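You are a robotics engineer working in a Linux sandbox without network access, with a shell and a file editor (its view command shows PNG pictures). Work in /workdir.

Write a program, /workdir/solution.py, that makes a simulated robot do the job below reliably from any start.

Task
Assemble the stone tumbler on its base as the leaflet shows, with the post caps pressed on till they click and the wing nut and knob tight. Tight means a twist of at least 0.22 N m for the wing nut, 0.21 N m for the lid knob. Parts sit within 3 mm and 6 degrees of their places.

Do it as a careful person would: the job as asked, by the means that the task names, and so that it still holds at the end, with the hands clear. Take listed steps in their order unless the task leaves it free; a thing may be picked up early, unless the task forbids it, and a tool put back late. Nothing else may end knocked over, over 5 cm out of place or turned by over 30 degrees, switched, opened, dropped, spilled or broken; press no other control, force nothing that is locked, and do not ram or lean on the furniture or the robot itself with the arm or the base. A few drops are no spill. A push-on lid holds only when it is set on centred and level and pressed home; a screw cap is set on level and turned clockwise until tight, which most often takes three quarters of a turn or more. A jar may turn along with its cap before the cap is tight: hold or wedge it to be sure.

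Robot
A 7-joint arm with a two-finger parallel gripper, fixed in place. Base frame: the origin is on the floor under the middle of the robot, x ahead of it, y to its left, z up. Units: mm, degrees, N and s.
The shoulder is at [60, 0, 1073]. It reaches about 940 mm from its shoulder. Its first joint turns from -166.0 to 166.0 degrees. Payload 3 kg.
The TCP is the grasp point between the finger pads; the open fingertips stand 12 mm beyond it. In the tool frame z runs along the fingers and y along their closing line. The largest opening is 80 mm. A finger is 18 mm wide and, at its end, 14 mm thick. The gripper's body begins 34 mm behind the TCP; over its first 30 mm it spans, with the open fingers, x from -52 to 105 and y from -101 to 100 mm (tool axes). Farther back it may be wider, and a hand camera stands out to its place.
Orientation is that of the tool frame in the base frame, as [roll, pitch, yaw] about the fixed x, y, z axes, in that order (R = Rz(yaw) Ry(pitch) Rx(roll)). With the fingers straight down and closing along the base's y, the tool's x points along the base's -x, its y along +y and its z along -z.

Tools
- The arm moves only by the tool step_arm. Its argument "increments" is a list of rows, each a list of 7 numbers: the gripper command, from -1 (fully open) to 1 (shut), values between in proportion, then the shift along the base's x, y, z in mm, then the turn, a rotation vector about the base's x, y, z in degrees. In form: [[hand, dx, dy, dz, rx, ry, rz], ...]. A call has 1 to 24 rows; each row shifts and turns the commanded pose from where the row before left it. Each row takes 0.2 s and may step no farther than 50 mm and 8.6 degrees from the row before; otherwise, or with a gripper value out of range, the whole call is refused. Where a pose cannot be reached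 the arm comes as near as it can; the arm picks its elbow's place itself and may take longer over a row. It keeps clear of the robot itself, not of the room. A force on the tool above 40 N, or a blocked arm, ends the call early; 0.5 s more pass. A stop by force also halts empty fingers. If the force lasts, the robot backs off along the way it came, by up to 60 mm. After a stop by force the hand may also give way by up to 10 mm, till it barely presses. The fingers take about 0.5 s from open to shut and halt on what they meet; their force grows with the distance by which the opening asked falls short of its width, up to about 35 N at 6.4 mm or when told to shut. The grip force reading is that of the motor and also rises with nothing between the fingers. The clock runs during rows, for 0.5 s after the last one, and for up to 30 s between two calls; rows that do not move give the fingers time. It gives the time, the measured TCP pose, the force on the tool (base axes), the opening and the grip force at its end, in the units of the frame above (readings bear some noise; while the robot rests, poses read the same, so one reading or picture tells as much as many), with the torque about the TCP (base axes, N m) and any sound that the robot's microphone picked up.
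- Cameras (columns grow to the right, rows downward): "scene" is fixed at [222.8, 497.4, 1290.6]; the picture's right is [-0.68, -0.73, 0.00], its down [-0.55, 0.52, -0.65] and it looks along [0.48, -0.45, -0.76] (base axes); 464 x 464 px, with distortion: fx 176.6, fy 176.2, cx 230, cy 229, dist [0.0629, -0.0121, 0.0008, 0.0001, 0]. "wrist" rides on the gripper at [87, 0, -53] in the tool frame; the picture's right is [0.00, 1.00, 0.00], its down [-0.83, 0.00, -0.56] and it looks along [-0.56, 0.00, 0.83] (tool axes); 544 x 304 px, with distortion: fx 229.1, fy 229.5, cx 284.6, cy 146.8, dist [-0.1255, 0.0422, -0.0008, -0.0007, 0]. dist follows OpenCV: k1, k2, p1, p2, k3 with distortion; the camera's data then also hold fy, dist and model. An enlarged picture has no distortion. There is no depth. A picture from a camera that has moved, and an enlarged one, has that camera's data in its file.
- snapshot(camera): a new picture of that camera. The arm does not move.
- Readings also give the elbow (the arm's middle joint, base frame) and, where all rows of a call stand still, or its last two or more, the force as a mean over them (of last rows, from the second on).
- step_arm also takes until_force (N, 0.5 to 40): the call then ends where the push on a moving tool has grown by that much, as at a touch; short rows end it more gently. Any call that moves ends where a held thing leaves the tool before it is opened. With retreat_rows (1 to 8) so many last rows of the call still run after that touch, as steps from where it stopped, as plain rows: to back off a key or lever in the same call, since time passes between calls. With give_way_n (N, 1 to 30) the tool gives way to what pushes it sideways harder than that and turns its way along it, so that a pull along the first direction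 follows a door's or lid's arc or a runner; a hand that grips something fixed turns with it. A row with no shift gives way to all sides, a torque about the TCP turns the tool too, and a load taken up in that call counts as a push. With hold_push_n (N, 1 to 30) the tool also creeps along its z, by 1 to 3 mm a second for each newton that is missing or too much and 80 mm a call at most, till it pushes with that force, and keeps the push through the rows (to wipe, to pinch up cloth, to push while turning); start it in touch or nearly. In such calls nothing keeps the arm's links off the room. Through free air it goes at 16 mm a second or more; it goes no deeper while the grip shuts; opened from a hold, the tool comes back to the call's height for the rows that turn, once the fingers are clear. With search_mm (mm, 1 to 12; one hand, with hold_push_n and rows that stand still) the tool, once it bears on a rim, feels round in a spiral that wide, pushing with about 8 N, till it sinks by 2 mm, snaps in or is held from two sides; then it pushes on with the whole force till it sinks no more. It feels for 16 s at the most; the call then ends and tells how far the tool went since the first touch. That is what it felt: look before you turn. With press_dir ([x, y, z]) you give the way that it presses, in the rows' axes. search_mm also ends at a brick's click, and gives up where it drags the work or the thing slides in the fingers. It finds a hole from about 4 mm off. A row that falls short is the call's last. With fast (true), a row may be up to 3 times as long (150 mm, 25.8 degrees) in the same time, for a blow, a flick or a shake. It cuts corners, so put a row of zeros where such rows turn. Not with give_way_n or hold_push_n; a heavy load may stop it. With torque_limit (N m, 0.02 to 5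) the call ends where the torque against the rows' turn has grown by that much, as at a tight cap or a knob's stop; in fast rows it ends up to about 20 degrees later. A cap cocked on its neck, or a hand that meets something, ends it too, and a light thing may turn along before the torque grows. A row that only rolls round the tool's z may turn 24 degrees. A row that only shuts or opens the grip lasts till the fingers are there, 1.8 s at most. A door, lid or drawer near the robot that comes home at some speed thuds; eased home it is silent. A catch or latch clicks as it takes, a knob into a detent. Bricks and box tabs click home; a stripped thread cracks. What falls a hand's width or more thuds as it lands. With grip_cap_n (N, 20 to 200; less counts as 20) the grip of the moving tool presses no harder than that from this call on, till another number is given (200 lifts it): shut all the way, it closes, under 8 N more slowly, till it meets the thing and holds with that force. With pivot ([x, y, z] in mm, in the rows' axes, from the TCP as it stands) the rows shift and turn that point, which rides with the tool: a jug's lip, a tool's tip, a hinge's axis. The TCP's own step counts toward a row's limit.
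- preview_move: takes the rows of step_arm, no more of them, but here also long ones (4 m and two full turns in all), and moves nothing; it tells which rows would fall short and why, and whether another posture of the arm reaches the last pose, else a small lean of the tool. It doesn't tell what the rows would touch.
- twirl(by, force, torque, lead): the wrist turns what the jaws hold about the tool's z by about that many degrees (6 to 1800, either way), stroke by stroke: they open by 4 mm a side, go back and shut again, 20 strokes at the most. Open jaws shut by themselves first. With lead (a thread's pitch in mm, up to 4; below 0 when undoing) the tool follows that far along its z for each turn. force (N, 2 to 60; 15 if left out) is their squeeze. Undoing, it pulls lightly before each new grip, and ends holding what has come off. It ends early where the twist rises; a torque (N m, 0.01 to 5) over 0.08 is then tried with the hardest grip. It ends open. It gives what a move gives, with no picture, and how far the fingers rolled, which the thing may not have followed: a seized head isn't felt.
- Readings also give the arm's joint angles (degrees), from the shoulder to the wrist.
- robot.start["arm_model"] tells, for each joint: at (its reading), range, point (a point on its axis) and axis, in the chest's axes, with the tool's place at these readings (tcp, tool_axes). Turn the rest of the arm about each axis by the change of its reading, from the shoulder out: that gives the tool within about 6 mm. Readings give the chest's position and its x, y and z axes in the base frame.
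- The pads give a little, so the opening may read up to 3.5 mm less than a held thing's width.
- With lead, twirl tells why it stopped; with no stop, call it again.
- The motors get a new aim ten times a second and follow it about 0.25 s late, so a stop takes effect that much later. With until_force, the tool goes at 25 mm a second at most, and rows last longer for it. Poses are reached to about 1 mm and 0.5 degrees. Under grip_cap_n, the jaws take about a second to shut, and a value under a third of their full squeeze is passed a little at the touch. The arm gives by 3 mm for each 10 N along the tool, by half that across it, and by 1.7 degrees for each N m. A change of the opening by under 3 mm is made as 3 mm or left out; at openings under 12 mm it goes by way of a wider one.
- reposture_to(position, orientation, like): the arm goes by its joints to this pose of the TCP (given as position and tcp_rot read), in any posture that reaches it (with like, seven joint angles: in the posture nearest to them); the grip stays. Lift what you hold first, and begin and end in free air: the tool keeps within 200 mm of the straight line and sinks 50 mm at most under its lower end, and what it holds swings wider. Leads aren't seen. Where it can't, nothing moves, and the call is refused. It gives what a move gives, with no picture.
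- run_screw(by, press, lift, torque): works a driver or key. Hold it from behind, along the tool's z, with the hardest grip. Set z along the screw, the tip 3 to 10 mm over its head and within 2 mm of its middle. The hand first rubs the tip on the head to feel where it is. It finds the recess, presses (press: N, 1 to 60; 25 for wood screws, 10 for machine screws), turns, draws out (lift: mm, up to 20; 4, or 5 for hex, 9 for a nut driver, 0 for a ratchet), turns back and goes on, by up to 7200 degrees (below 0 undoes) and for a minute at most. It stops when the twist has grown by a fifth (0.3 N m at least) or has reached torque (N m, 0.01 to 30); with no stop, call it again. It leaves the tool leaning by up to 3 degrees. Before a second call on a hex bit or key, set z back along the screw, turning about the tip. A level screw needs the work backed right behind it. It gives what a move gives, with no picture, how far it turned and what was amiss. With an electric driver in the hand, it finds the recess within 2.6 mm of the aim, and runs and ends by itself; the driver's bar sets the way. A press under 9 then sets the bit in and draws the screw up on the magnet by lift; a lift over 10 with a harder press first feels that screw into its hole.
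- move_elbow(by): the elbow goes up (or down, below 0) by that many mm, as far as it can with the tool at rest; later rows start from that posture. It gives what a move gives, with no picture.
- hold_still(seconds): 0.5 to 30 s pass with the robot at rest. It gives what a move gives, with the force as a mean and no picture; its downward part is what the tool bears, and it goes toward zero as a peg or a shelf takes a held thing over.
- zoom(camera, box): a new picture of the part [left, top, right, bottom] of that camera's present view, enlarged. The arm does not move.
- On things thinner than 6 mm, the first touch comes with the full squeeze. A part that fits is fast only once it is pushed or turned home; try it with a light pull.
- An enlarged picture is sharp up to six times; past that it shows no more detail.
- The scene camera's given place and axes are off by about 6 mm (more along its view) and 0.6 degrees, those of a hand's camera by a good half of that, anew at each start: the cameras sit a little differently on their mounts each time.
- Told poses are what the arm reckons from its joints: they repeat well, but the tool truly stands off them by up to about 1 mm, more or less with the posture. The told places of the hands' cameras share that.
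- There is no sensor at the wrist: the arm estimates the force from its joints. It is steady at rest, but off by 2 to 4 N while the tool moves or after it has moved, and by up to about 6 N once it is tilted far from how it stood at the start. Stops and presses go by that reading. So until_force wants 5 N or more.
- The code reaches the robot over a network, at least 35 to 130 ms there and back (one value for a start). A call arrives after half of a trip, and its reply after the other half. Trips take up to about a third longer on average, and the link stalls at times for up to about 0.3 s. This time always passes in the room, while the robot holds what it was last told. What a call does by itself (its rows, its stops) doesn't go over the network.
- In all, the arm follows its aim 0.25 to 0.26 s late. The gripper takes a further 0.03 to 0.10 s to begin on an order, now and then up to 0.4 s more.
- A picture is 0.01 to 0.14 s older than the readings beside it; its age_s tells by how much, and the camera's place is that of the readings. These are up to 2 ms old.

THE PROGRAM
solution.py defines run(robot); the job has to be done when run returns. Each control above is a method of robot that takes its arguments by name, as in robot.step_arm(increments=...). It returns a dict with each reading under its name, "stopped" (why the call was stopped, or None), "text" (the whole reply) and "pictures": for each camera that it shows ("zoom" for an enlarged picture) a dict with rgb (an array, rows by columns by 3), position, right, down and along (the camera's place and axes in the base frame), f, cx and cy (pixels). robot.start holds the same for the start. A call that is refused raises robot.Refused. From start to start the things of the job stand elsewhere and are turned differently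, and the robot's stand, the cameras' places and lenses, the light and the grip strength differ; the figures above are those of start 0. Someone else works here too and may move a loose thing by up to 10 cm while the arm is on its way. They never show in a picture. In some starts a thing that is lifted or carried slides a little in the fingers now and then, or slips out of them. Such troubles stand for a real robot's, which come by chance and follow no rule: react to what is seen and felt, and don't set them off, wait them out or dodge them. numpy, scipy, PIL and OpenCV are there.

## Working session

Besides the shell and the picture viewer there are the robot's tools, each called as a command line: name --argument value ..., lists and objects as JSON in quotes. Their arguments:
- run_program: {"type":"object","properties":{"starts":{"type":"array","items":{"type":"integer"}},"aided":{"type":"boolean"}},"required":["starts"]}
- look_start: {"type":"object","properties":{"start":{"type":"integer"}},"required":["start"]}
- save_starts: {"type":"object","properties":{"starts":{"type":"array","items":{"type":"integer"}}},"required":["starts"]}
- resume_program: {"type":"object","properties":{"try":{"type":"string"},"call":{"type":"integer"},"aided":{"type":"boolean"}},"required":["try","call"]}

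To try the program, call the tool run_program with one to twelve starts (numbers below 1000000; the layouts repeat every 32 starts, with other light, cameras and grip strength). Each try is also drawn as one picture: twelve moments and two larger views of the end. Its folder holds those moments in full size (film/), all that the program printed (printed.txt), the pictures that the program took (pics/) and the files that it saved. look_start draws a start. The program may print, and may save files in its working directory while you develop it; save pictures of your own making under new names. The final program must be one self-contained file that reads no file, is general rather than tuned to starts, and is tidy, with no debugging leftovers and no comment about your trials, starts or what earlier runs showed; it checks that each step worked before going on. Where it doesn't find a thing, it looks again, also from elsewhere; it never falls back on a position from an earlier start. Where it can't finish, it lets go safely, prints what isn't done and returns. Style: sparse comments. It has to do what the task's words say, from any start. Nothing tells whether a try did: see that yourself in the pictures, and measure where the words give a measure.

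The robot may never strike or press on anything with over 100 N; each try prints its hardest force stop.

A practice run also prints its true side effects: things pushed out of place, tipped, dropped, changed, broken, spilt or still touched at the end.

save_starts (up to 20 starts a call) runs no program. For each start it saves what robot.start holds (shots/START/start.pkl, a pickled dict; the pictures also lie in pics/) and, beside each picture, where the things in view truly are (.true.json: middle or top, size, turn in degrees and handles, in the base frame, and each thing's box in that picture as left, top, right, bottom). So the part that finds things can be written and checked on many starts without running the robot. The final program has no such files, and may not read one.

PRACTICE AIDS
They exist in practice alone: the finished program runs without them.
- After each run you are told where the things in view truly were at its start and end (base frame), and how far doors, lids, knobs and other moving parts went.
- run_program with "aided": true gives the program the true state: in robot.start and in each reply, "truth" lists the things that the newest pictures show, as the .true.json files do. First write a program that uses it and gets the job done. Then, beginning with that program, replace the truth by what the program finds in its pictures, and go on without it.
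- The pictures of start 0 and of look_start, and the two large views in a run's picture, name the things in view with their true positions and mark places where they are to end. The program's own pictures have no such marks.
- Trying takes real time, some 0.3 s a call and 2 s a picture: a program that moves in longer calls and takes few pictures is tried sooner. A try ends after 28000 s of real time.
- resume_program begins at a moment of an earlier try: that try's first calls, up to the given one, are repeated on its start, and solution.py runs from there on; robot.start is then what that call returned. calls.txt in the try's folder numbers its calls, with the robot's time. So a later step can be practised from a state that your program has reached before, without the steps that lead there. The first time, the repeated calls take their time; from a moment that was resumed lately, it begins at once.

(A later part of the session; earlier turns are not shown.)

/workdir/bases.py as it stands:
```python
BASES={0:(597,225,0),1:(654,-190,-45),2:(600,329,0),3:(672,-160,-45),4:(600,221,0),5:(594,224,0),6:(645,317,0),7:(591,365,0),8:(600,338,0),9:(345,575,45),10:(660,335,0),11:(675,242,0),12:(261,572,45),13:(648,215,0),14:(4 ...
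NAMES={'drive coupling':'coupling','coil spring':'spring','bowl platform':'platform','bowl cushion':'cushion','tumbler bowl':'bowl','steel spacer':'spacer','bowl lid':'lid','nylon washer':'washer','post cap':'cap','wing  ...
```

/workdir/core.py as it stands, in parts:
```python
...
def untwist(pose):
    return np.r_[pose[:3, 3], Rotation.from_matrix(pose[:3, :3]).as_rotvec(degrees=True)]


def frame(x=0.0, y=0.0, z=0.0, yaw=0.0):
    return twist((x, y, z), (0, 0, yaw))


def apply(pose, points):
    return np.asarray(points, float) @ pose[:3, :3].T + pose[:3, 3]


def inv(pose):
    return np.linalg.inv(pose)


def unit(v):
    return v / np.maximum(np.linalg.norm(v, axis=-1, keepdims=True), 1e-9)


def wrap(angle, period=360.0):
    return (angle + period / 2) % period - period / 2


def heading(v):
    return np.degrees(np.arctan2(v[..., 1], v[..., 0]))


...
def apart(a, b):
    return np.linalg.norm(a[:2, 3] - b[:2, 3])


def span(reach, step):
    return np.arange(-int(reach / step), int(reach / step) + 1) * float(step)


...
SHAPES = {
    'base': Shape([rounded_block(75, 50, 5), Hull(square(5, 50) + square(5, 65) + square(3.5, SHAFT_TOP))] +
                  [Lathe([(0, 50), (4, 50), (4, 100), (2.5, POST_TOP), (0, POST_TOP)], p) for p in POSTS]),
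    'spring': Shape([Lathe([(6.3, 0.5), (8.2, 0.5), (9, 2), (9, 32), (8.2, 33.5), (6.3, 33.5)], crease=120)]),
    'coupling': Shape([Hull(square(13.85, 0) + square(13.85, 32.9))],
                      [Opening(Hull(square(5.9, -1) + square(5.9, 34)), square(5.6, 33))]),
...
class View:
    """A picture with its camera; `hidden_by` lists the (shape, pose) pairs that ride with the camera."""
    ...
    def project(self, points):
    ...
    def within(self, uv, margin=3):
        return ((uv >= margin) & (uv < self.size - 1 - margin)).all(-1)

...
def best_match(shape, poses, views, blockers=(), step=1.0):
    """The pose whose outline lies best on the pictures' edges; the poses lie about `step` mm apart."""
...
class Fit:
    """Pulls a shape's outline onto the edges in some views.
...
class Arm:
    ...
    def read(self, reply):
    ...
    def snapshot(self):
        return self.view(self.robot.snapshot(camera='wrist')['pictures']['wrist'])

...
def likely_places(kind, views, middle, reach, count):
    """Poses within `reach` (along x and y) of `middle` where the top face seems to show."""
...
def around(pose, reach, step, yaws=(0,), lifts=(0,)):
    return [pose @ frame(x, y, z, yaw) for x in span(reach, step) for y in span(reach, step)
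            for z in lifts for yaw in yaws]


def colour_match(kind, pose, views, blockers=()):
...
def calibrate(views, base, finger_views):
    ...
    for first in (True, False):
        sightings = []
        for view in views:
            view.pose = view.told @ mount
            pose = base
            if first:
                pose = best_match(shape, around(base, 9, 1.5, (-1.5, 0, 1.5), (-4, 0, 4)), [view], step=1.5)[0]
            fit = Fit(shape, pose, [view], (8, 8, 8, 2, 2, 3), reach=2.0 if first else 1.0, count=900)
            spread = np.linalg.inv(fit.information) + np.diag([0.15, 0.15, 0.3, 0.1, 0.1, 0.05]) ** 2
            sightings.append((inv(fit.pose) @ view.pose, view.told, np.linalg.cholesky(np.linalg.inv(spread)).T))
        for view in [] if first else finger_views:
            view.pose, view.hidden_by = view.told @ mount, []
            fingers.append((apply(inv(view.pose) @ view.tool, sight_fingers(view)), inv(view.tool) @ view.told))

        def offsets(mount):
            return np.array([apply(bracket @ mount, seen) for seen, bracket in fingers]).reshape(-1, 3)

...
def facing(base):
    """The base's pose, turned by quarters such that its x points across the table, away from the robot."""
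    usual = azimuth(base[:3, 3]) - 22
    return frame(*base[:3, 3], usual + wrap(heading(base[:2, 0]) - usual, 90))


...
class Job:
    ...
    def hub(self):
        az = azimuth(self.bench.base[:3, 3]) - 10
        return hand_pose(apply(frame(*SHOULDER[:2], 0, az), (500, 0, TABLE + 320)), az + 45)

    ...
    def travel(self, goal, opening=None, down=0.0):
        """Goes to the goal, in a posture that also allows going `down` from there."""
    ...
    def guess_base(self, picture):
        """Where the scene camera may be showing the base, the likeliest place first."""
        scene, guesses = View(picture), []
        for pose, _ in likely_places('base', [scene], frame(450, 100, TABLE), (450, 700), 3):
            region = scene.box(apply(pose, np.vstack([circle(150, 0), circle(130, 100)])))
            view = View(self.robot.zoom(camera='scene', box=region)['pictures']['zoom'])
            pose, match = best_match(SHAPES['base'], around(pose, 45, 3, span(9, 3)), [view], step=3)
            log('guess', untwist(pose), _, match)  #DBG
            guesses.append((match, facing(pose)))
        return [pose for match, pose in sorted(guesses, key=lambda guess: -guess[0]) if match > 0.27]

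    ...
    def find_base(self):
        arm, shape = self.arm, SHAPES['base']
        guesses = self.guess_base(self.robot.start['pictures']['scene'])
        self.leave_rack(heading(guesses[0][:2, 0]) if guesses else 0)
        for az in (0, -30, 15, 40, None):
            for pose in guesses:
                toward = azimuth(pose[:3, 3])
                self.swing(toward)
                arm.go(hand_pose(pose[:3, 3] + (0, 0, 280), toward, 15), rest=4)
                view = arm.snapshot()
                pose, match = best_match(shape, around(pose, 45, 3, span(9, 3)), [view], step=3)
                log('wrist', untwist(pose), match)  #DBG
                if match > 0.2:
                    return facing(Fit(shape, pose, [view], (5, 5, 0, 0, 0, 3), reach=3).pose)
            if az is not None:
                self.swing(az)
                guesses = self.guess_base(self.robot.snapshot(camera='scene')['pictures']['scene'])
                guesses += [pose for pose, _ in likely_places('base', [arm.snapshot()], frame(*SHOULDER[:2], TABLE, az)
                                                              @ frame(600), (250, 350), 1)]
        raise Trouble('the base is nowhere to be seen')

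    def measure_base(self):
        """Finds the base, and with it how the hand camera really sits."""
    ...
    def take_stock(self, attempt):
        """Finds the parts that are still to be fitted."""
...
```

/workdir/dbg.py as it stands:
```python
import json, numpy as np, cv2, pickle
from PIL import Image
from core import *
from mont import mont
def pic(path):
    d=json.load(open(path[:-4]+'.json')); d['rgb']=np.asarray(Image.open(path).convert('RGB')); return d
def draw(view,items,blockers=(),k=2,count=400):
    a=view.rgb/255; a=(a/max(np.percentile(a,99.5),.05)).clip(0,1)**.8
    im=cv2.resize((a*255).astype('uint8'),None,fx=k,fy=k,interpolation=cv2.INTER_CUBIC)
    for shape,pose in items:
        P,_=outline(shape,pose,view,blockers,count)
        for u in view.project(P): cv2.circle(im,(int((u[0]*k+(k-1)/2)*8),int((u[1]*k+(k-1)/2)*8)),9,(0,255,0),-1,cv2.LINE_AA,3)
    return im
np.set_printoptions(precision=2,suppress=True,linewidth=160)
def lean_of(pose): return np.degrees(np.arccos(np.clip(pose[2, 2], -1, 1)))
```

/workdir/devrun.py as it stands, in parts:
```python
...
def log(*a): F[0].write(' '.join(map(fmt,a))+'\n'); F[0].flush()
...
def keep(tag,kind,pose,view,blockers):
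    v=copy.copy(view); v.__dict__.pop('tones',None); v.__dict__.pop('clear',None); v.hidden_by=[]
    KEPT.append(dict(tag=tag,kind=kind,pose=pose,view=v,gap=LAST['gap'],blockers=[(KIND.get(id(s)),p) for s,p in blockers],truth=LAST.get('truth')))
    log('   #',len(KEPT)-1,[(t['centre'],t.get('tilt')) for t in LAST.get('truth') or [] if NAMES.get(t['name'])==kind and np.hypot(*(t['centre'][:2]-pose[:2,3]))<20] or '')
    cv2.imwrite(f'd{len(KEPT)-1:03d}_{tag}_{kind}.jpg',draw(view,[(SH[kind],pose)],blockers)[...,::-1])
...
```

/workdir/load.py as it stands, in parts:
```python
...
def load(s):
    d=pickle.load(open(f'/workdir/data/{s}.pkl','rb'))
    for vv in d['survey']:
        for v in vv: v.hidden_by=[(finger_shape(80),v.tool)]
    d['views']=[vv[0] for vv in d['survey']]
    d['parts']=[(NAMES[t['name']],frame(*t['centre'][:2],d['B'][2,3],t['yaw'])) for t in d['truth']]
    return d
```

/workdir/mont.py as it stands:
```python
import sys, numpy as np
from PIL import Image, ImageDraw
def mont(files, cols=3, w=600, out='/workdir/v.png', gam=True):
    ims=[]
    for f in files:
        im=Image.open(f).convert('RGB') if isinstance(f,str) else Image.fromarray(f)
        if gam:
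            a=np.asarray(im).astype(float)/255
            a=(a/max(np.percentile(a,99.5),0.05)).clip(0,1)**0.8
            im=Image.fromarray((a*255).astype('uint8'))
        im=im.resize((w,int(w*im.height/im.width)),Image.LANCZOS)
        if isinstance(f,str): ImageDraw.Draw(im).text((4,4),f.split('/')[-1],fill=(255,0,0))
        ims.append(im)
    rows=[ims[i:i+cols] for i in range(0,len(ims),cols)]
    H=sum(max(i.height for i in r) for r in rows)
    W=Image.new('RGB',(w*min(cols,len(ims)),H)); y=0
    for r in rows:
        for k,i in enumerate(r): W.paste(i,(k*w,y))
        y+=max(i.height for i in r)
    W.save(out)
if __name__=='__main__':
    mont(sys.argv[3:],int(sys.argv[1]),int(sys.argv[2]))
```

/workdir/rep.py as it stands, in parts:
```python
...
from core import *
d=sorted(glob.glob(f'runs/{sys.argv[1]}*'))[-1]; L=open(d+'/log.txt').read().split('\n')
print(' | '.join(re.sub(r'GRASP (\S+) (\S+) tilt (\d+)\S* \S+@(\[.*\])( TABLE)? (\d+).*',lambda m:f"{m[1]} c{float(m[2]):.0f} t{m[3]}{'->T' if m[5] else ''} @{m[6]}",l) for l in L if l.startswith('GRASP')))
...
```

View /workdir/v.png

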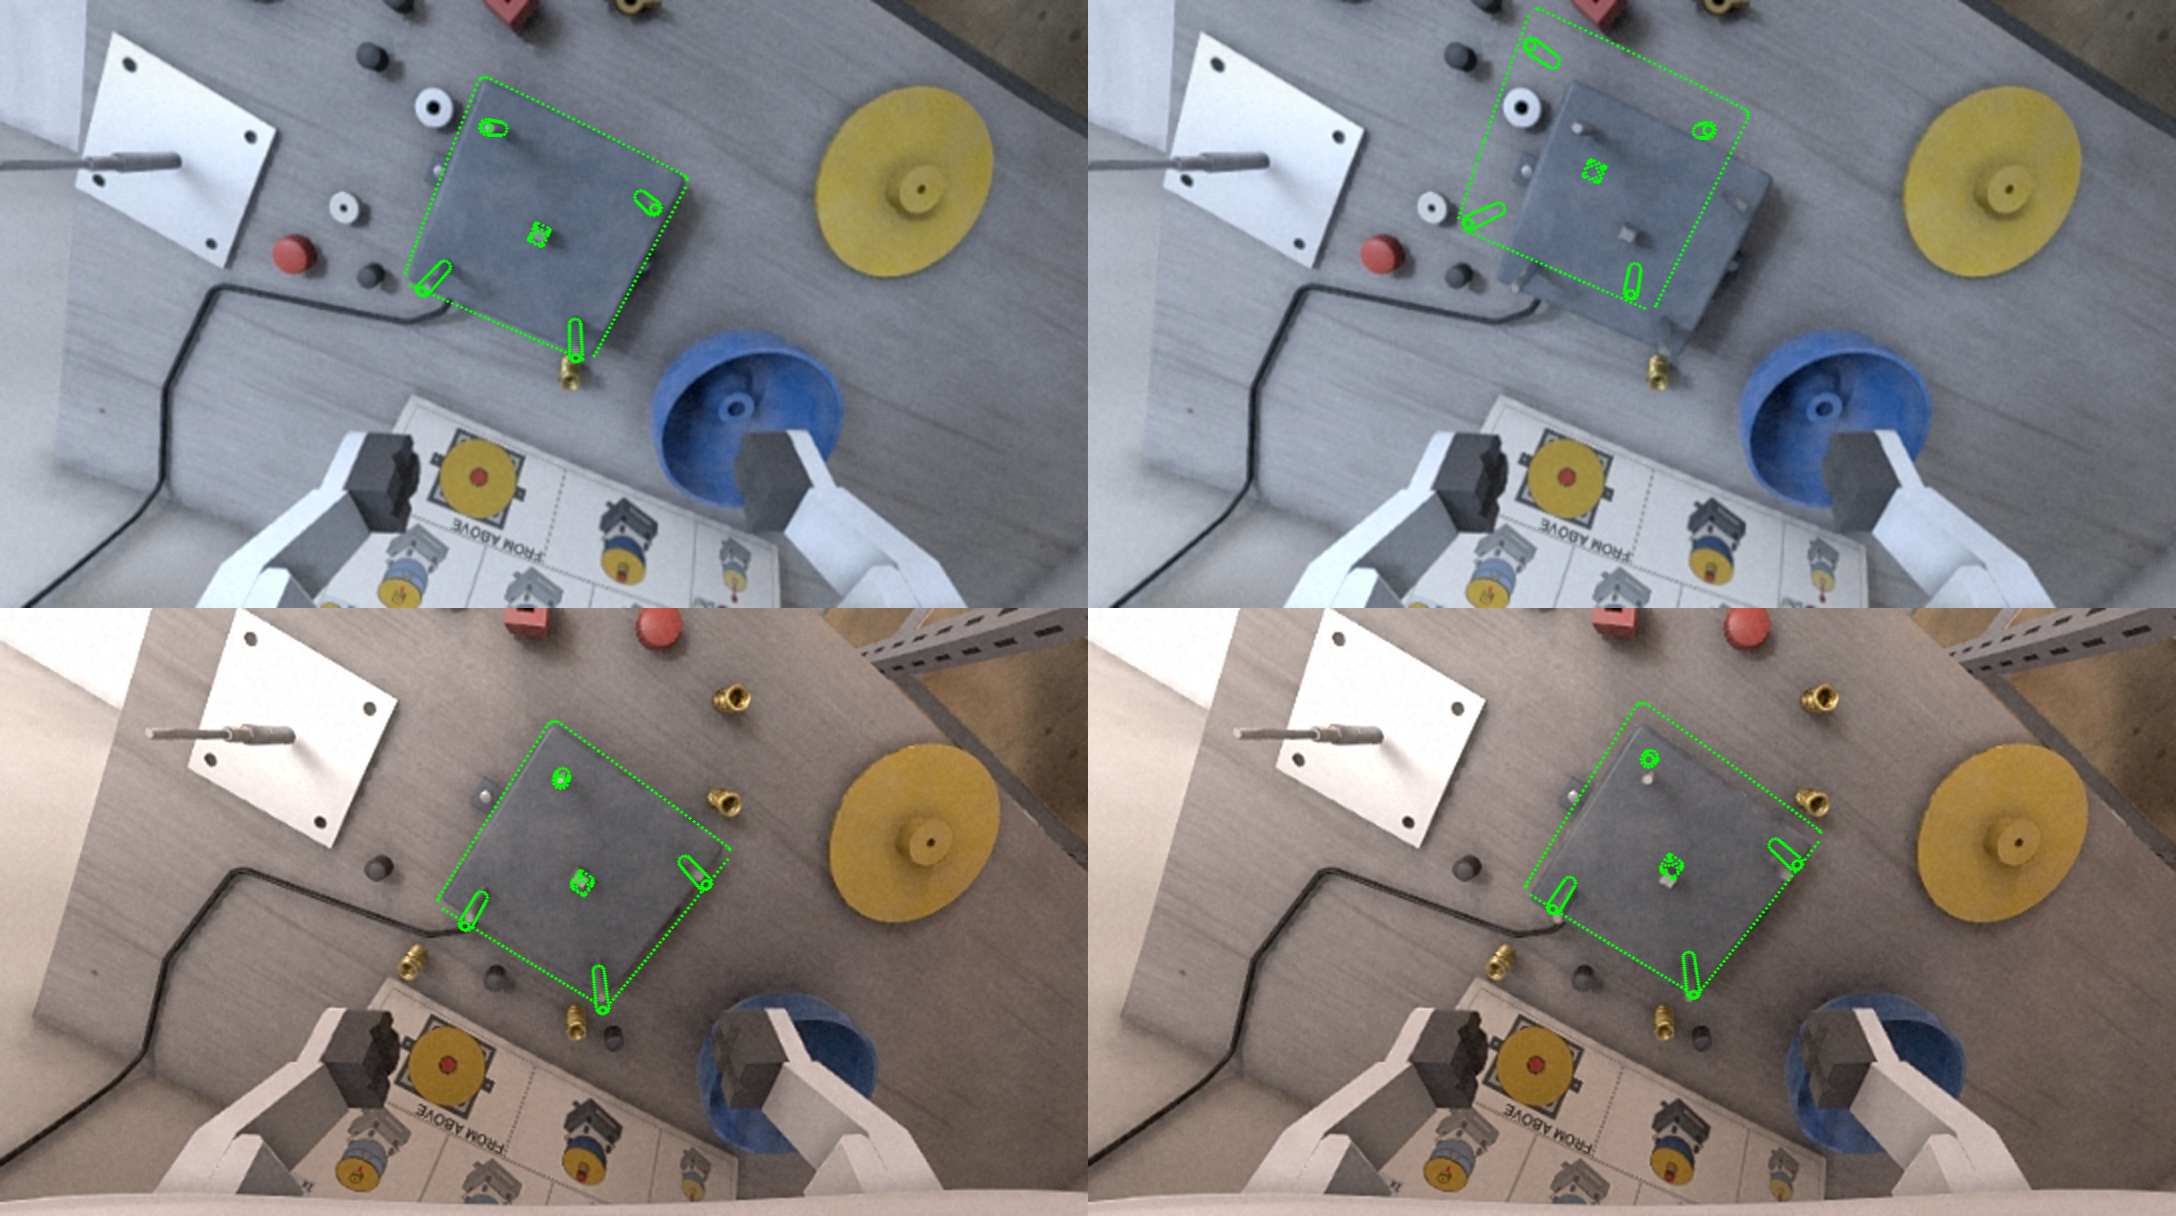

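```bash
cd /workdir; grep -h -A0 "^cal" runs/0[34]*/log.txt runs/05*/log.txt | cut -c1-150 | tail -24; cat devrun.py; cat > t36.py <<'E'
from dbg import *
import glob,re
for d in sorted(glob.glob('runs/05[36]_*')):
    L=open(d+'/log.txt').read()
    m=re.findall(r'wrist \[(.*?)\] (\S+)',L)
    if not m: print(d,'none'); continue
    x=np.array(m[-1][0].split(),float); B=frame(x[0],x[1],730,x[5])
    fs=sorted(glob.glob(d+'/pics/*_wrist.png'))[1:]
    f=min(fs,key=lambda f:np.linalg.norm(View(pic(f)).project(apply(B,(0,0,50)))-(272,120)))
    v=View(pic(f)); sh=SHAPES['base']
    def rate(P):
        p,s=best_match(sh,around(P,45,3,span(9,3)),[v],step=3)
        p2,s2=best_match(sh,around(p,4.5,1.5,span(3,1.5),(-8,-4,0,4,8)),[v],step=1.5)
        fit=Fit(sh,p2,[v],(8,8,8,2,2,3),reach=2)
        return p,s,s2,fit.quality,colour_match('base',p,[v]),best_match(sh,[fit.pose],[v],step=1.5)[1]
    r=rate(B); print(d,f[-13:],'true',np.array(r[1:]))
    F=[]
    for dx in (-180,-90,0,90):
        for dy in (-270,-180,-90,0,90,180,270):
            if max(abs(dx),abs(dy))>100:
                P=frame(dx,dy)@B
                if v.within(v.project(apply(P,(0,0,50))),40): F.append(rate(P)[1:])
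    F=np.array(F); print('     false max',F.max(0),'best',F[F[:,0].argmax()],len(F))
E
timeout 550 python3 t36.py
```

```text
--
cal [  1.67   3.1   -3.47   0.26  -0.02  -0.04 597.71 223.98 729.81  -0.16] 3.56 0.84 []
cal [  1.69   3.21  -3.52   0.28  -0.02  -0.05 597.71 223.98 729.88  -0.15] 3.47 0.79 [ 0.48 -0.31  0.01  0.53 -0.33 -0.01]
--
cal [  -0.55   -2.68    3.92   -0.63    0.03    0.12  688.17 -157.59  727.94  -44.87] 2.94 0.87 []
cal [  -0.41   -0.83    1.48   -0.56   -0.04    0.26  688.17 -157.62  730.78  -45.02] 3.85 1.12 [-1.05  0.16  0.1  -0.85  0.18  0.01]
--
cal [  3.51  -0.29   7.16   0.23   0.37  -0.51 334.46 582.28 729.58  45.09] 1.72 0.67 []
cal [  3.52  -0.39   7.17   0.22   0.37  -0.52 334.46 582.28 729.55  45.1 ] 1.74 0.65 [-0.79 -0.08  0.04 -0.64 -0.06 -0.05]
--
cal [ -0.68  -4.97  -0.43   0.02   0.18  -0.15 499.11 325.25 729.69   0.3 ] 1.81 0.74 []
cal [ -0.7   -3.98  -1.36   0.11   0.18  -0.15 499.12 325.25 730.78   0.3 ] 2.42 0.79 [ 0.1  -0.52 -0.03 -0.06 -0.46  0.11]
--
cal [  0.73   3.77   4.37   0.04  -0.01   0.03 698.26 125.63 728.82   0.07] 1.69 0.64 []
cal [  0.74   4.97   2.73   0.07  -0.02   0.08 698.24 125.63 730.73   0.02] 3.46 0.85 [-0.42  0.6   0.07 -0.3   0.58  0.02]
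--
cal [  -0.96   -2.18   -2.61   -0.06   -0.06    0.38  652.67 -191.91  729.92  -45.18] 1.34 0.57 []
cal [  -0.97   -1.85   -2.99   -0.04   -0.06    0.41  652.68 -191.91  730.35  -45.22] 1.45 0.59 [ 0.52  0.66 -0.07  0.2   0.62  0.12]
--
cal [ -0.39   0.78   1.19   0.18   0.01   0.22 697.89 124.67 729.87  -0.14] 1.76 0.56 []
cal [ -0.35   1.57   0.17   0.23  -0.     0.22 697.93 124.66 731.03  -0.14] 1.84 0.64 [ 0.37 -0.48  0.02  0.34 -0.46  0.05]
--
cal [   0.76   -0.43   -4.99    0.04    0.28   -0.32  687.88 -157.01  729.41  -44.88] 2.19 0.92 []
cal [   0.83   -0.03   -5.6     0.05    0.27   -0.33  687.9  -157.02  730.06  -44.87] 2.82 0.91 [-0.43 -0.32 -0.01 -0.56 -0.28  0.05]
import core, pickle, time, copy, traceback
from dbg import *
TRACE=[]; KEPT=[]; LAST={}; TIME={}; SH=dict(SHAPES,rod=ROD_TIP)
def fmt(x):
    if isinstance(x,(float,np.floating)): return f'{x:.2f}'
    if isinstance(x,core.Seat): return f'{x.kind}@{np.round(x.at)}'+('' if x.guide else ' TABLE')
    return str(x)
F=[None]
def log(*a): F[0].write(' '.join(map(fmt,a))+'\n'); F[0].flush()
KIND={id(s):k for k,s in SHAPES.items()}
def keep(tag,kind,pose,view,blockers):
    v=copy.copy(view); v.__dict__.pop('tones',None); v.__dict__.pop('clear',None); v.hidden_by=[]
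    KEPT.append(dict(tag=tag,kind=kind,pose=pose,view=v,gap=LAST['gap'],blockers=[(KIND.get(id(s)),p) for s,p in blockers],truth=LAST.get('truth')))
    log('   #',len(KEPT)-1,[(t['centre'],t.get('tilt')) for t in LAST.get('truth') or [] if NAMES.get(t['name'])==kind and np.hypot(*(t['centre'][:2]-pose[:2,3]))<20] or '')
    cv2.imwrite(f'd{len(KEPT)-1:03d}_{tag}_{kind}.jpg',draw(view,[(SH[kind],pose)],blockers)[...,::-1])
from bases import NAMES
class Spy:
    def __init__(s,r): s._r=r; s.start=r.start; s.Refused=r.Refused; s.n=0
    def __getattr__(s,k):
        def f(**kw):
            t0=time.time(); r=getattr(s._r,k)(**kw); s.n+=1; T=TIME.setdefault(k,[0,0]); T[0]+=1; T[1]+=round(time.time()-t0,1)
            if 'finger_gap' in r: LAST['gap']=r['finger_gap']
            if 'joint angles' in r: TRACE.append((s.n,k,r['t'],r['joint angles'],r['position']))
            if r.get('pictures'): LAST['truth']=r.get('truth')
            if r.get('stopped') and 'as was asked' not in r['stopped'] or r.get('heard') or any(x.startswith('out of reach') for x in r): log('   !',s.n,k,r.get('stopped'),r.get('heard',''),r.get('position'),r.get('joint angles'),[x for x in r if x.startswith('out of')])
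            return r
        return f
def run(robot,main=None):
    F[0]=open('log.txt','w'); core.log=log; core.keep=keep; KEPT.clear(); TRACE.clear(); t=time.time()
    core.print=lambda *a:(log('PRINT',*a),print(*a) if not str(a[0]).startswith('cal') else 0)
    try: (main or core.run)(Spy(robot))
    except Exception: log(traceback.format_exc()); print(traceback.format_exc()[-600:])
    finally: pickle.dump(TRACE,open('trace.pkl','wb')); pickle.dump(KEPT,open('kept.pkl','wb')); log('real',round(time.time()-t),TIME); TIME.clear()
runs/053_start33 018_wrist.png true [0.33 0.54 0.62 0.9  0.56]
     false max [0.18 0.19 0.28 0.03 0.2 ] best [0.18 0.19 0.28 0.02 0.2 ] 11
runs/053_start43 none
runs/053_start45 018_wrist.png true [0.29 0.41 0.54 0.92 0.43]
     false max [0.22 0.22 0.3  0.13 0.2 ] best [0.22 0.22 0.26 0.1  0.2 ] 10
runs/053_start46 017_wrist.png true [0.34 0.46 0.54 0.94 0.51]
     false max [0.2  0.16 0.3  0.13 0.15] best [0.2  0.16 0.2  0.01 0.14] 12
runs/056_start109 009_wrist.png true [0.4  0.5  0.63 0.82 0.54]
     false max [0.16 0.17 0.27 0.17 0.2 ] best [0.16 0.15 0.27 0.08 0.14] 10
runs/056_start111 009_wrist.png true [0.3  0.5  0.67 0.86 0.51]
     false max [0.17 0.2  0.3  0.03 0.18] best [0.17 0.2  0.3  0.   0.18] 10
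runs/056_start37 009_wrist.png true [0.36 0.44 0.58 0.9  0.47]
     false max [0.18 0.26 0.36 0.1  0.3 ] best [0.18 0.26 0.36 0.1  0.3 ] 11
runs/056_start39 046_wrist.png true [0.18 0.18 0.28 0.8  0.16]
     false max [0.22 0.23 0.32 0.11 0.23] best [0.22 0.23 0.32 0.02 0.23] 11
runs/056_start43 009_wrist.png true [0.25 0.45 0.57 0.86 0.47]
     false max [0.22 0.28 0.38 0.13 0.28] best [0.22 0.28 0.38 0.02 0.28] 11
runs/056_start47 009_wrist.png true [0.37 0.5  0.61 0.9  0.48]
     false max [0.17 0.16 0.25 0.03 0.16] best [0.17 0.16 0.25 0.   0.16] 10
runs/056_start65 007_wrist.png true [0.37 0.49 0.64 0.9  0.49]
     false max [0.18 0.19 0.3  0.03 0.18] best [0.18 0.19 0.3  0.02 0.18] 11
runs/056_start70 006_wrist.png true [0.29 0.48 0.61 0.87 0.5 ]
     false max [0.26 0.27 0.35 0.28 0.26] best [0.26 0.27 0.35 0.03 0.26] 10
```

```bash
cd /workdir; cat > t37.py <<'E'
from dbg import *
import glob,re
sh=SHAPES['base']
for d in sorted(glob.glob('runs/05[36]_*')):
    L=open(d+'/log.txt').read()
    m=re.findall(r'wrist \[(.*?)\] (\S+)',L)
    if not m: continue
    x=np.array(m[-1][0].split(),float); B=frame(x[0],x[1],730,x[5])
    fs=sorted(glob.glob(d+'/pics/*_wrist.png'))[1:]
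    fs=[f for f in fs if (v:=View(pic(f))).within(v.project(apply(B,(0,0,50))),60)]
    for f in fs[:6]:
        v=View(pic(f)); out=[]
        for P,s0 in likely_places('base',[v],frame(30,-25)@B,(250,300),2):
            p,s=best_match(sh,around(P,12,3,span(9,3)),[v],step=3)
            out.append(np.array([apart(P,B),s0,apart(p,B),wrap(heading(p[:2,0])-x[5],90),s,colour_match('base',p,[v])]))
        print(d[5:],f[-13:-10],*out)
E
timeout 550 python3 t37.py
```

```text
053_start33 003 [36.05  0.13 24.38 -1.38  0.14  0.88] [76.09  0.04 88.22  4.62  0.1   0.03]
053_start33 007 [ 3.58  0.33  1.89 -1.38  0.44  0.89] [81.06  0.09 72.5  24.46  0.12  0.14]
053_start33 014 [36.05  0.13 24.38 -1.38  0.12  0.9 ] [76.09  0.04 70.09 -4.38  0.1   0.33]
053_start33 018 [ 1.97  0.36  1.97 -1.38  0.44  0.9 ] [81.78  0.1  73.98 15.46  0.12  0.55]
053_start45 003 [7.62 0.13 7.62 0.   0.43 0.9 ] [ 90.62   0.04 101.13 -10.85   0.06   0.11]
053_start45 007 [1.   0.41 1.   0.   0.32 0.9 ] [84.1   0.07 93.38 -5.31  0.14  0.02]
053_start45 014 [7.62 0.13 5.   0.   0.43 0.9 ] [ 92.11   0.04  79.75 -33.     0.04   0.87]
053_start45 018 [1.   0.4  1.   0.   0.33 0.91] [ 83.     0.07  89.25 -10.38   0.13   0.02]
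053_start46 003 [37.48  0.11 25.65 -1.38  0.2   0.84] [124.33   0.03 122.41  18.46   0.1    0.02]
053_start46 007 [1.   0.31 1.   0.   0.33 0.96] [ 85.42   0.07  89.66 -16.15   0.09   0.03]
053_start46 013 [37.12  0.1  25.71 -3.    0.19  0.75] [124.33   0.03 111.25   9.46   0.12   0.08]
053_start46 017 [1.   0.32 1.   0.   0.27 0.94] [85.62  0.07 99.38  3.92  0.09  0.02]
056_start109 009 [1.57 0.35 1.57 0.   0.37 0.83] [83.81  0.06 71.72 20.77  0.12  0.66]
056_start111 009 [2.   0.43 3.61 0.   0.35 0.87] [ 89.29   0.06  77.78 -24.92   0.15   0.27]
056_start37 009 [0.65 0.33 0.65 0.   0.4  0.9 ] [ 83.57   0.05  75.56 -21.23   0.12   0.47]
056_start39 009 [ 4.5   0.2   2.86 -1.38  0.22  0.84] [82.13  0.07 79.01 20.08  0.1   0.03]
056_start39 016 [55.59  0.07 39.14 -9.    0.17  0.73] [131.11   0.02 118.9    3.     0.17   0.3 ]
056_start39 020 [7.85 0.19 2.96 0.   0.18 0.85] [82.13  0.07 76.   17.08  0.1   0.16]
056_start39 024 [ 6.61  0.2   7.53 -3.    0.17  0.84] [81.44  0.08 81.61 20.77  0.12  0.02]
056_start39 035 [ 4.5   0.2   2.86 -1.38  0.23  0.82] [82.13  0.07 79.01 20.08  0.1   0.03]
056_start39 042 [ 46.02   0.07  31.6  -10.38   0.17   0.64] [121.57   0.03 109.71   0.     0.13   0.21]
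056_start43 009 [2.9  0.29 0.78 0.   0.21 0.84] [ 83.3    0.06  79.76 -17.77   0.1    0.03]
056_start47 009 [2.   0.4  1.   0.   0.33 0.86] [81.63  0.06 73.15 37.62  0.09  0.49]
056_start65 007 [ 3.54  0.39  2.94 -0.    0.39  0.9 ] [81.06  0.1  72.21 27.46  0.1   0.26]
056_start70 006 [ 2.56  0.34  2.87 -1.38  0.35  0.9 ] [86.91  0.09 96.66 11.08  0.14  0.01]
```

```bash
cd /workdir; cat ed.py; python3 - <<'E'
from ed import *
s=open('p6_job.py').read()
old=s[s.index("                view = arm.snapshot()\n                pose, match = best_match(shape, around(pose, 45"):s.index("            if az is not None:")]
new='''                view = arm.snapshot()
                for place, rating in likely_places('base', [view], pose, (100, 100), 1):
                    log('wrist', untwist(place), rating)  #DBG
                    if rating > 0.12:
                        place = best_match(shape, around(place, 8, 2, span(4, 2)), [view], step=2)[0]
                        return facing(Fit(shape, place, [view], (5, 5, 0, 0, 0, 3), reach=3).pose)
'''
s=s.replace(old,new)
s=s.replace("if match > 0.27]","if match > 0.2]")
open('p6_job.py','w').write(s)
s=open('p4_find.py').read()
s=s.replace("            spread = np.linalg.inv(fit.information)","            log('  basefit', untwist(inv(base) @ pose), untwist(inv(base) @ fit.pose), fit.quality)  #DBG\n            keep('base', 'base', fit.pose, view, [])  #DBG\n            spread = np.linalg.inv(fit.information)")
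open('p4_find.py','w').write(s)
E
sh build.sh; cat > exp.py <<'E'
import core, devrun
from core import *
from devrun import log
def main(robot):
    job=Job(robot); job.measure_base(); log('base',untwist(job.bench.base),job.arm.reply['t'],job.arm.angles)
    job.take_stock(0)
    job.travel(job.hub())
def run(robot): devrun.run(robot,main)
E
```

```text
def sub(f,a,b):
    s=open(f).read(); assert s.count(a)==1,(f,a,s.count(a)); open(f,'w').write(s.replace(a,b))
def between(f,a,b,new):
    s=open(f).read(); assert s.count(a)==1,(f,a,s.count(a)); i=s.index(a); j=s.index(b,i) if b else len(s); open(f,'w').write(s[:i]+new+s[j:])
```

run_program --starts '[39]' --aided true

```text
start 39: the program ran to its end; ended at 147 s after 60 calls; force stops 0; side effects: none; picture: runs/057_start39/film.png
truly, at the start (base frame, mm): drive coupling middle [471.0, 246.0, 746.0], turned 28.0 degrees; coil spring middle [438.0, 397.0, 747.0], turned 167.0 degrees; coil spring middle [720.0, 455.0, 747.0], turned -171.0 degrees; coil spring middle [749.0, 307.0, 747.0], turned -162.0 degrees; coil spring middle [498.0, 439.0, 747.0], turned -92.0 degrees; bowl platform middle [643.0, 132.0, 794.0], turned -87.0 degrees; bowl cushion middle [499.0, 67.0, 735.0], turned 162.0 degrees; tumbler bowl middle [646.0, 621.0, 767.0], turned -100.0 degrees; steel spacer middle [482.0, 133.0, 735.0], turned -2.0 degrees; bowl lid middle [424.0, 595.0, 744.0], turned -149.0 degrees; nylon washer middle [486.0, 187.0, 735.0], turned 28.0 degrees; post cap middle [721.0, 498.0, 740.0], turned 70.0 degrees; post cap middle [427.0, 129.0, 740.0], turned -106.0 degrees; post cap middle [727.0, 374.0, 740.0], turned -5.0 degrees; post cap middle [695.0, 244.0, 740.0], turned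 -174.0 degrees; wing nut middle [359.0, 343.0, 739.0], turned -61.0 degrees
truly, at the end (base frame, mm): drive coupling middle [471.0, 246.0, 746.0], turned 28.0 degrees; coil spring middle [438.0, 397.0, 747.0], turned 167.0 degrees; coil spring middle [720.0, 455.0, 747.0], turned -171.0 degrees; coil spring middle [749.0, 307.0, 747.0], turned -162.0 degrees; coil spring middle [498.0, 439.0, 747.0], turned -92.0 degrees; bowl platform middle [643.0, 132.0, 794.0], turned -87.0 degrees; bowl cushion middle [499.0, 67.0, 735.0], turned 162.0 degrees; tumbler bowl middle [646.0, 621.0, 767.0], turned -100.0 degrees; steel spacer middle [482.0, 133.0, 735.0], turned -2.0 degrees; bowl lid middle [424.0, 595.0, 744.0], turned -149.0 degrees; nylon washer middle [486.0, 187.0, 735.0], turned 28.0 degrees; post cap middle [721.0, 498.0, 740.0], turned 70.0 degrees; post cap middle [427.0, 129.0, 740.0], turned -106.0 degrees; post cap middle [727.0, 374.0, 740.0], turned -5.0 degrees; post cap middle [695.0, 244.0, 740.0], turned -174.0 degrees; wing nut middle [359.0, 343.0, 739.0], turned -61.0 degrees
```

```bash
cd /workdir; cat runs/057_start39/log.txt; python3 mont.py 3 640 runs/057_start39/d00[6-9]_base* runs/057_start39/d01[01]_base*
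```

```text
guess [594. 262. 730.   0.   0.   3.] 0.04 0.18
guess [587.55 353.41 730.     0.     0.    86.54] 0.03 0.32
guess [ 257.81 -372.64  730.      0.      0.     60.69] 0.02 0.19
wrist [600.8  373.65 730.     0.     0.    -3.46] 0.15
  basefit [ 0.  -3.  -4.   0.   0.   1.5] [  0.39  -0.93 -14.5   -0.32  -0.17   0.54] 0.52
   # 0 
  basefit [-4.5 -4.5 -4.   0.   0.   1.5] [ -3.56  -5.41 -11.58  -2.3   -0.1    0.51] 0.43
   # 1 
  basefit [ 1.5  1.5 -4.   0.   0.  -0. ] [ 2.84  2.79 -6.62  0.58 -0.64  0.4 ] 0.42
   # 2 
  basefit [-1.5  7.5 -4.   0.   0.  -0. ] [-2.36  7.66 -6.46 -0.27  0.81  0.44] 0.45
   # 3 
  basefit [-6.   4.5 -4.   0.   0.  -0. ] [-7.38  3.93 -7.71 -0.26 -0.09  0.41] 0.48
   # 4 
  basefit [-4.5  6.   0.   0.   0.  -0. ] [-4.97  5.44 -7.19 -1.82  0.47  0.72] 0.51
   # 5 
cal [  2.87   5.01 -13.06   0.08   0.39  -0.83 598.43 373.83 735.74   0.81] 15.22 4.46 []
  basefit [0. 0. 0. 0. 0. 0.] [ 0.33 -0.06 -6.37 -0.28 -0.03  0.07] 0.52
   # 6 
  basefit [0. 0. 0. 0. 0. 0.] [ 0.66  0.63 -0.22 -0.22 -0.44 -0.18] 0.45
   # 7 
  basefit [0. 0. 0. 0. 0. 0.] [ 0.52  1.02  1.16  0.41 -0.67 -0.07] 0.42
   # 8 
  basefit [0. 0. 0. 0. 0. 0.] [-0.73 -0.13  1.15 -0.26  0.58 -0.04] 0.46
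   # 9 
  basefit [0. 0. 0. 0. 0. 0.] [ 0.14  0.07  0.06 -0.1  -0.05 -0.07] 0.48
   # 10 
  basefit [0. 0. 0. 0. 0. 0.] [ 0.22 -1.05  0.64 -1.78  0.39  0.23] 0.52
   # 11 
cal [  1.99   4.64 -12.49   0.07   0.59  -1.3  598.43 374.17 735.1    1.26] 15.21 3.08 [-1.4   1.06 -0.11 -1.34  1.23  0.09]
base [598.43 374.17 735.1    0.     0.     1.26] 38.50 [  27.3   15.5    7.5  112.2   -3.    37.6 -178. ]
found lid [423.1  592.63   1.26] 0.50
found knob [424.52 322.84   1.26] 0.40
found spacer [483.68 134.1    1.26] 0.34
found bowl [645.35 617.76   1.26] 0.32
found spring [720.42 455.62   1.26] 0.32
found cushion [501.38  68.22   1.26] 0.30
found cap [702.51 246.43   1.26] 0.29
found cap [732.12 378.36   1.26] 0.29
found washer [487.52 186.69   1.26] 0.28
found lid [423.06 594.38   1.26] 0.66
found knob [428.21 325.43   1.26] 0.59
found cap [697.57 243.82   1.26] 0.55
found spacer [482.43 134.07   1.26] 0.53
found washer [486.25 187.92   1.26] 0.53
found spring [721.7  454.4    1.26] 0.51
found cushion [500.14  67.69   1.26] 0.51
found bowl [645.82 619.02   1.26] 0.47
found spring [436.67 395.63   1.26] 0.47
found cap [428.75 130.39   1.26] 0.46
found cap [730.9  377.08   1.26] 0.46
found coupling [469.34 246.14  31.26] 0.45
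found spring [749.93 307.48   1.26] 0.44
found spring [496.95 440.71   1.26] 0.44
found cap [721.91 501.92   1.26] 0.38
found platform [648.27 131.38   4.17] 0.37
found nut [362.09 339.77 126.03] 0.28
real 125 {'zoom': [11, 7.000000000000001], 'step_arm': [32, 55.900000000000006], 'snapshot': [17, 9.799999999999999]}
```

View /workdir/v.png

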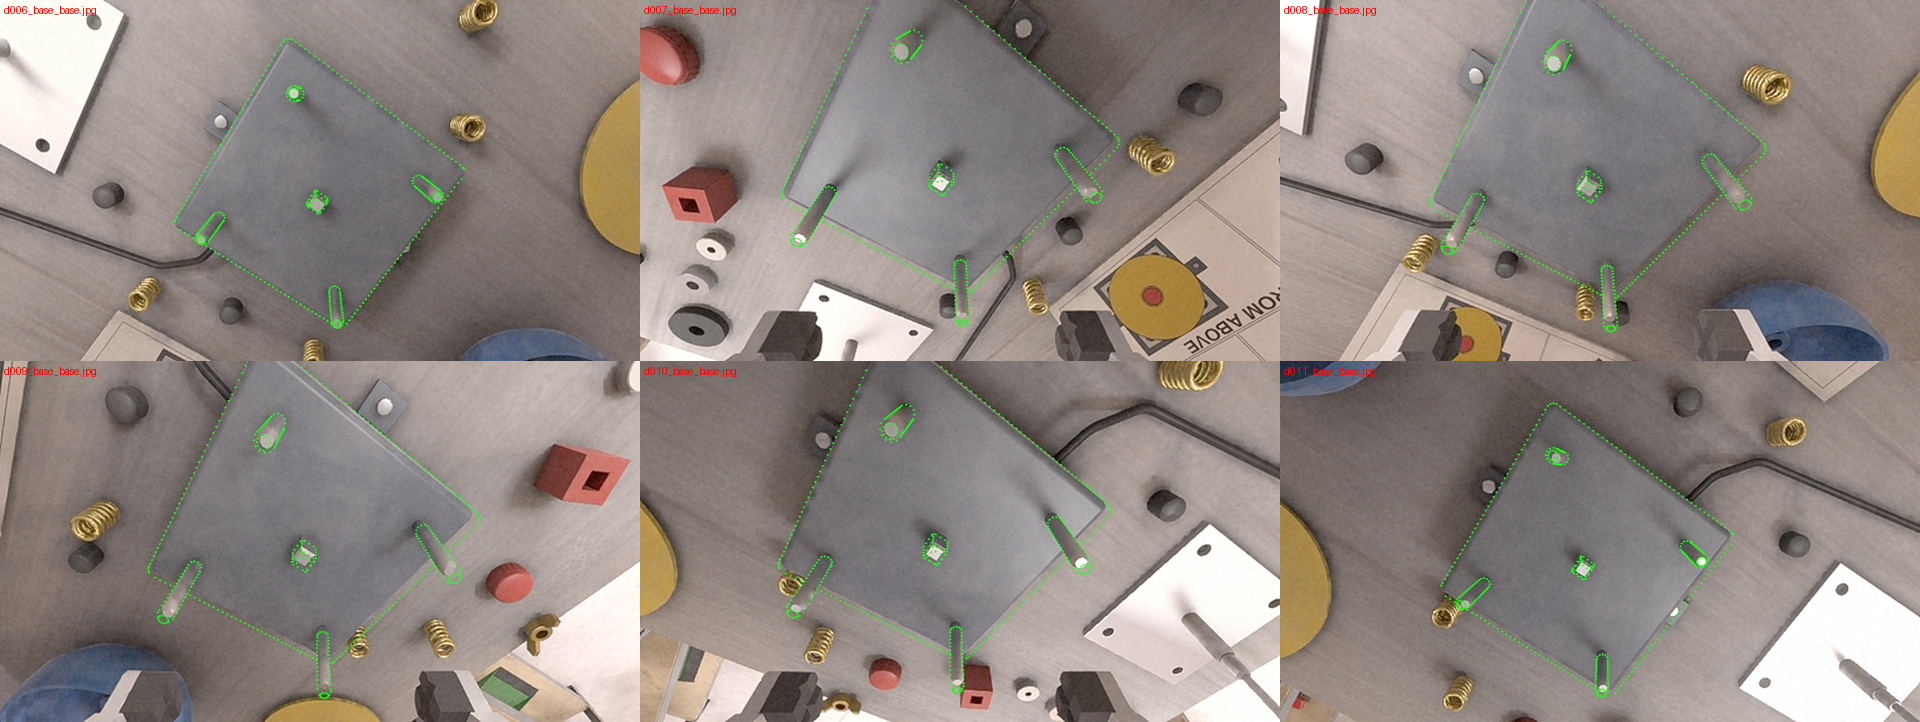

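```bash
cd /workdir; cat > t38.py <<'E'
from dbg import *
K=pickle.load(open('runs/057_start39/kept.pkl','rb'))
sh=SHAPES['base']; B=frame(599,373,730,0.3); ims=[]
for k in K[:6]:
    v=k['view']; v.pose=v.told
    d=unit(apply(B,(0,0,50))-v.eye)
    res=[]
    for z in range(-9,31,3):
        p,s=best_match(sh,around(frame(*z*d)@B,12,1.5,(-1.5,0,1.5)),[v],step=1.5); res.append((s,z,p))
    print([(z,round(float(s),2)) for s,z,p in res])
    s,z,p=max(res,key=lambda r:r[0])
    fit=Fit(sh,p,[v],(8,8,8,2,2,3),reach=2,count=900)
    print(z,untwist(inv(B)@fit.pose),fit.quality, 'cam err',untwist(inv(v.told)@B@inv(fit.pose)@v.told))
    ims.append(cv2.resize(draw(v,[(sh,fit.pose)]),(640,360),interpolation=cv2.INTER_AREA))
cv2.imwrite('v.png',np.vstack([np.hstack(ims[:3]),np.hstack(ims[3:])])[...,::-1])
E
python3 t38.py; cat runs/057_start39/pics/000_wrist.json; ls shots/39; python3 -c "
import json;d=json.load(open('shots/39/pics/000_scene.true.json'));print(d if isinstance(d,dict) else d[:3])" | cut -c1-1500
```

```text
[(-9, 0.15), (-6, 0.15), (-3, 0.18), (0, 0.2), (3, 0.21), (6, 0.24), (9, 0.35), (12, 0.47), (15, 0.47), (18, 0.38), (21, 0.35), (24, 0.25), (27, 0.23), (30, 0.2)]
12 [  2.39  -2.94 -14.52  -0.31  -0.15  -0.33] 0.5237659883057215 cam err [  1.17   4.14 -13.86  -0.05   0.43  -0.2 ]
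[(-9, 0.15), (-6, 0.18), (-3, 0.18), (0, 0.21), (3, 0.19), (6, 0.23), (9, 0.26), (12, 0.44), (15, 0.51), (18, 0.41), (21, 0.32), (24, 0.27), (27, 0.25), (30, 0.24)]
15 [ -2.25  -3.17 -13.09   0.09   0.35  -0.44] 0.7162417290026447 cam err [  2.07   5.12 -11.9   -0.26   0.44  -0.23]
[(-9, 0.16), (-6, 0.17), (-3, 0.17), (0, 0.21), (3, 0.21), (6, 0.26), (9, 0.27), (12, 0.36), (15, 0.42), (18, 0.41), (21, 0.27), (24, 0.19), (27, 0.17), (30, 0.16)]
15 [  4.22  -0.7  -13.14  -0.41   0.02  -0.39] 0.5995862138138791 cam err [  0.96   3.74 -12.89  -0.25   0.49  -0.14]
[(-9, 0.14), (-6, 0.14), (-3, 0.13), (0, 0.16), (3, 0.18), (6, 0.24), (9, 0.28), (12, 0.38), (15, 0.45), (18, 0.41), (21, 0.33), (24, 0.27), (27, 0.22), (30, 0.2)]
15 [  1.51   5.78 -13.08  -0.26  -0.53  -0.37] 0.6434299769714396 cam err [  2.65   1.87 -13.57  -0.51   0.45  -0.14]
[(-9, 0.13), (-6, 0.14), (-3, 0.16), (0, 0.2), (3, 0.19), (6, 0.23), (9, 0.27), (12, 0.44), (15, 0.62), (18, 0.44), (21, 0.38), (24, 0.31), (27, 0.26), (30, 0.23)]
15 [ -5.24   3.31 -13.27   0.54  -0.17  -0.36] 0.7318596417392402 cam err [  3.68   3.47 -12.9   -0.44   0.49  -0.1 ]
[(-9, 0.22), (-6, 0.22), (-3, 0.25), (0, 0.27), (3, 0.28), (6, 0.32), (9, 0.43), (12, 0.56), (15, 0.6), (18, 0.52), (21, 0.41), (24, 0.39), (27, 0.4), (30, 0.39)]
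15 [ -2.12   5.77 -14.03   0.4   -0.16  -0.3 ] 0.7129537766434503 cam err [  4.02   3.71 -13.15  -0.36   0.33  -0.2 ]
{"position": [168.8, 486.0, 1153.6], "right": [-0.002, 1.0, -0.0019], "down": [0.826, 0.0027, 0.5637], "along": [0.5637, -0.0005, -0.8259], "f": 229.1, "cx": 284.6, "cy": 146.8, "fy": 229.5, "dist": [-0.1255, 0.0422, -0.0008, -0.0007, 0], "model": "radial", "age_s": 0.03}pics
start.pkl
{'time_s': 0.0, 'things': [{'name': 'drive coupling', 'centre': [471.0, 246.0, 746.0], 'size': [28.0, 28.0, 33.0], 'yaw': 28.0, 'tilt': 0, 'foot_top_z': [730.0, 763.0], 'box': [253, 228, 260, 238]}, {'name': 'coil spring', 'centre': [438.0, 397.0, 747.0], 'size': [19.0, 19.0, 34.0], 'yaw': 167.0, 'tilt': 0, 'foot_top_z': [730.0, 764.0], 'box': [247, 215, 251, 222]}, {'name': 'coil spring', 'centre': [720.0, 455.0, 747.0], 'size': [19.0, 19.0, 34.0], 'yaw': -171.0, 'tilt': 0, 'foot_top_z': [730.0, 764.0], 'box': [296, 212, 300, 219]}, {'name': 'coil spring', 'centre': [749.0, 307.0, 747.0], 'size': [19.0, 19.0, 34.0], 'yaw': -162.0, 'tilt': 0, 'foot_top_z': [730.0, 764.0], 'box': [308, 225, 313, 232]}, {'name': 'coil spring', 'centre': [498.0, 439.0, 747.0], 'size': [19.0, 19.0, 34.0], 'yaw': -92.0, 'tilt': 0, 'foot_top_z': [730.0, 764.0]}, {'name': 'bowl platform', 'centre': [643.0, 132.0, 794.0], 'size': [132.0, 132.0, 129.0], 'yaw': -87.0, 'tilt': 0, 'foot_top_z': [730.0, 859.0], 'box': [278, 226, 316, 260]}, {'name': 'bowl cushion', 'centre': [499.0, 67.0, 735.0], 'size': [54.0, 54.0, 10.0], 'yaw': 162.0, 'tilt': 0, 'foot_top_z': [730.0, 740.0], 'box': [258, 253, 271, 262]}, {'name': 'tumbler bowl', 'centre': [646.0, 621.0, 767.0], 'size': [148.0, 148.0, 75.0], 'yaw': -100.0, 'tilt': 0, 'foot_top_z': [730.0, 805.0], 'box': [270, 191, 295, 209]}, {'name': 'steel spacer',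 'centre': [482.0, 133.0, 735.0], 'size': [28.0, 28.0, 10.0], 'yaw': -2.0, 'tilt': 0, 'foot_top_z': [730.
```

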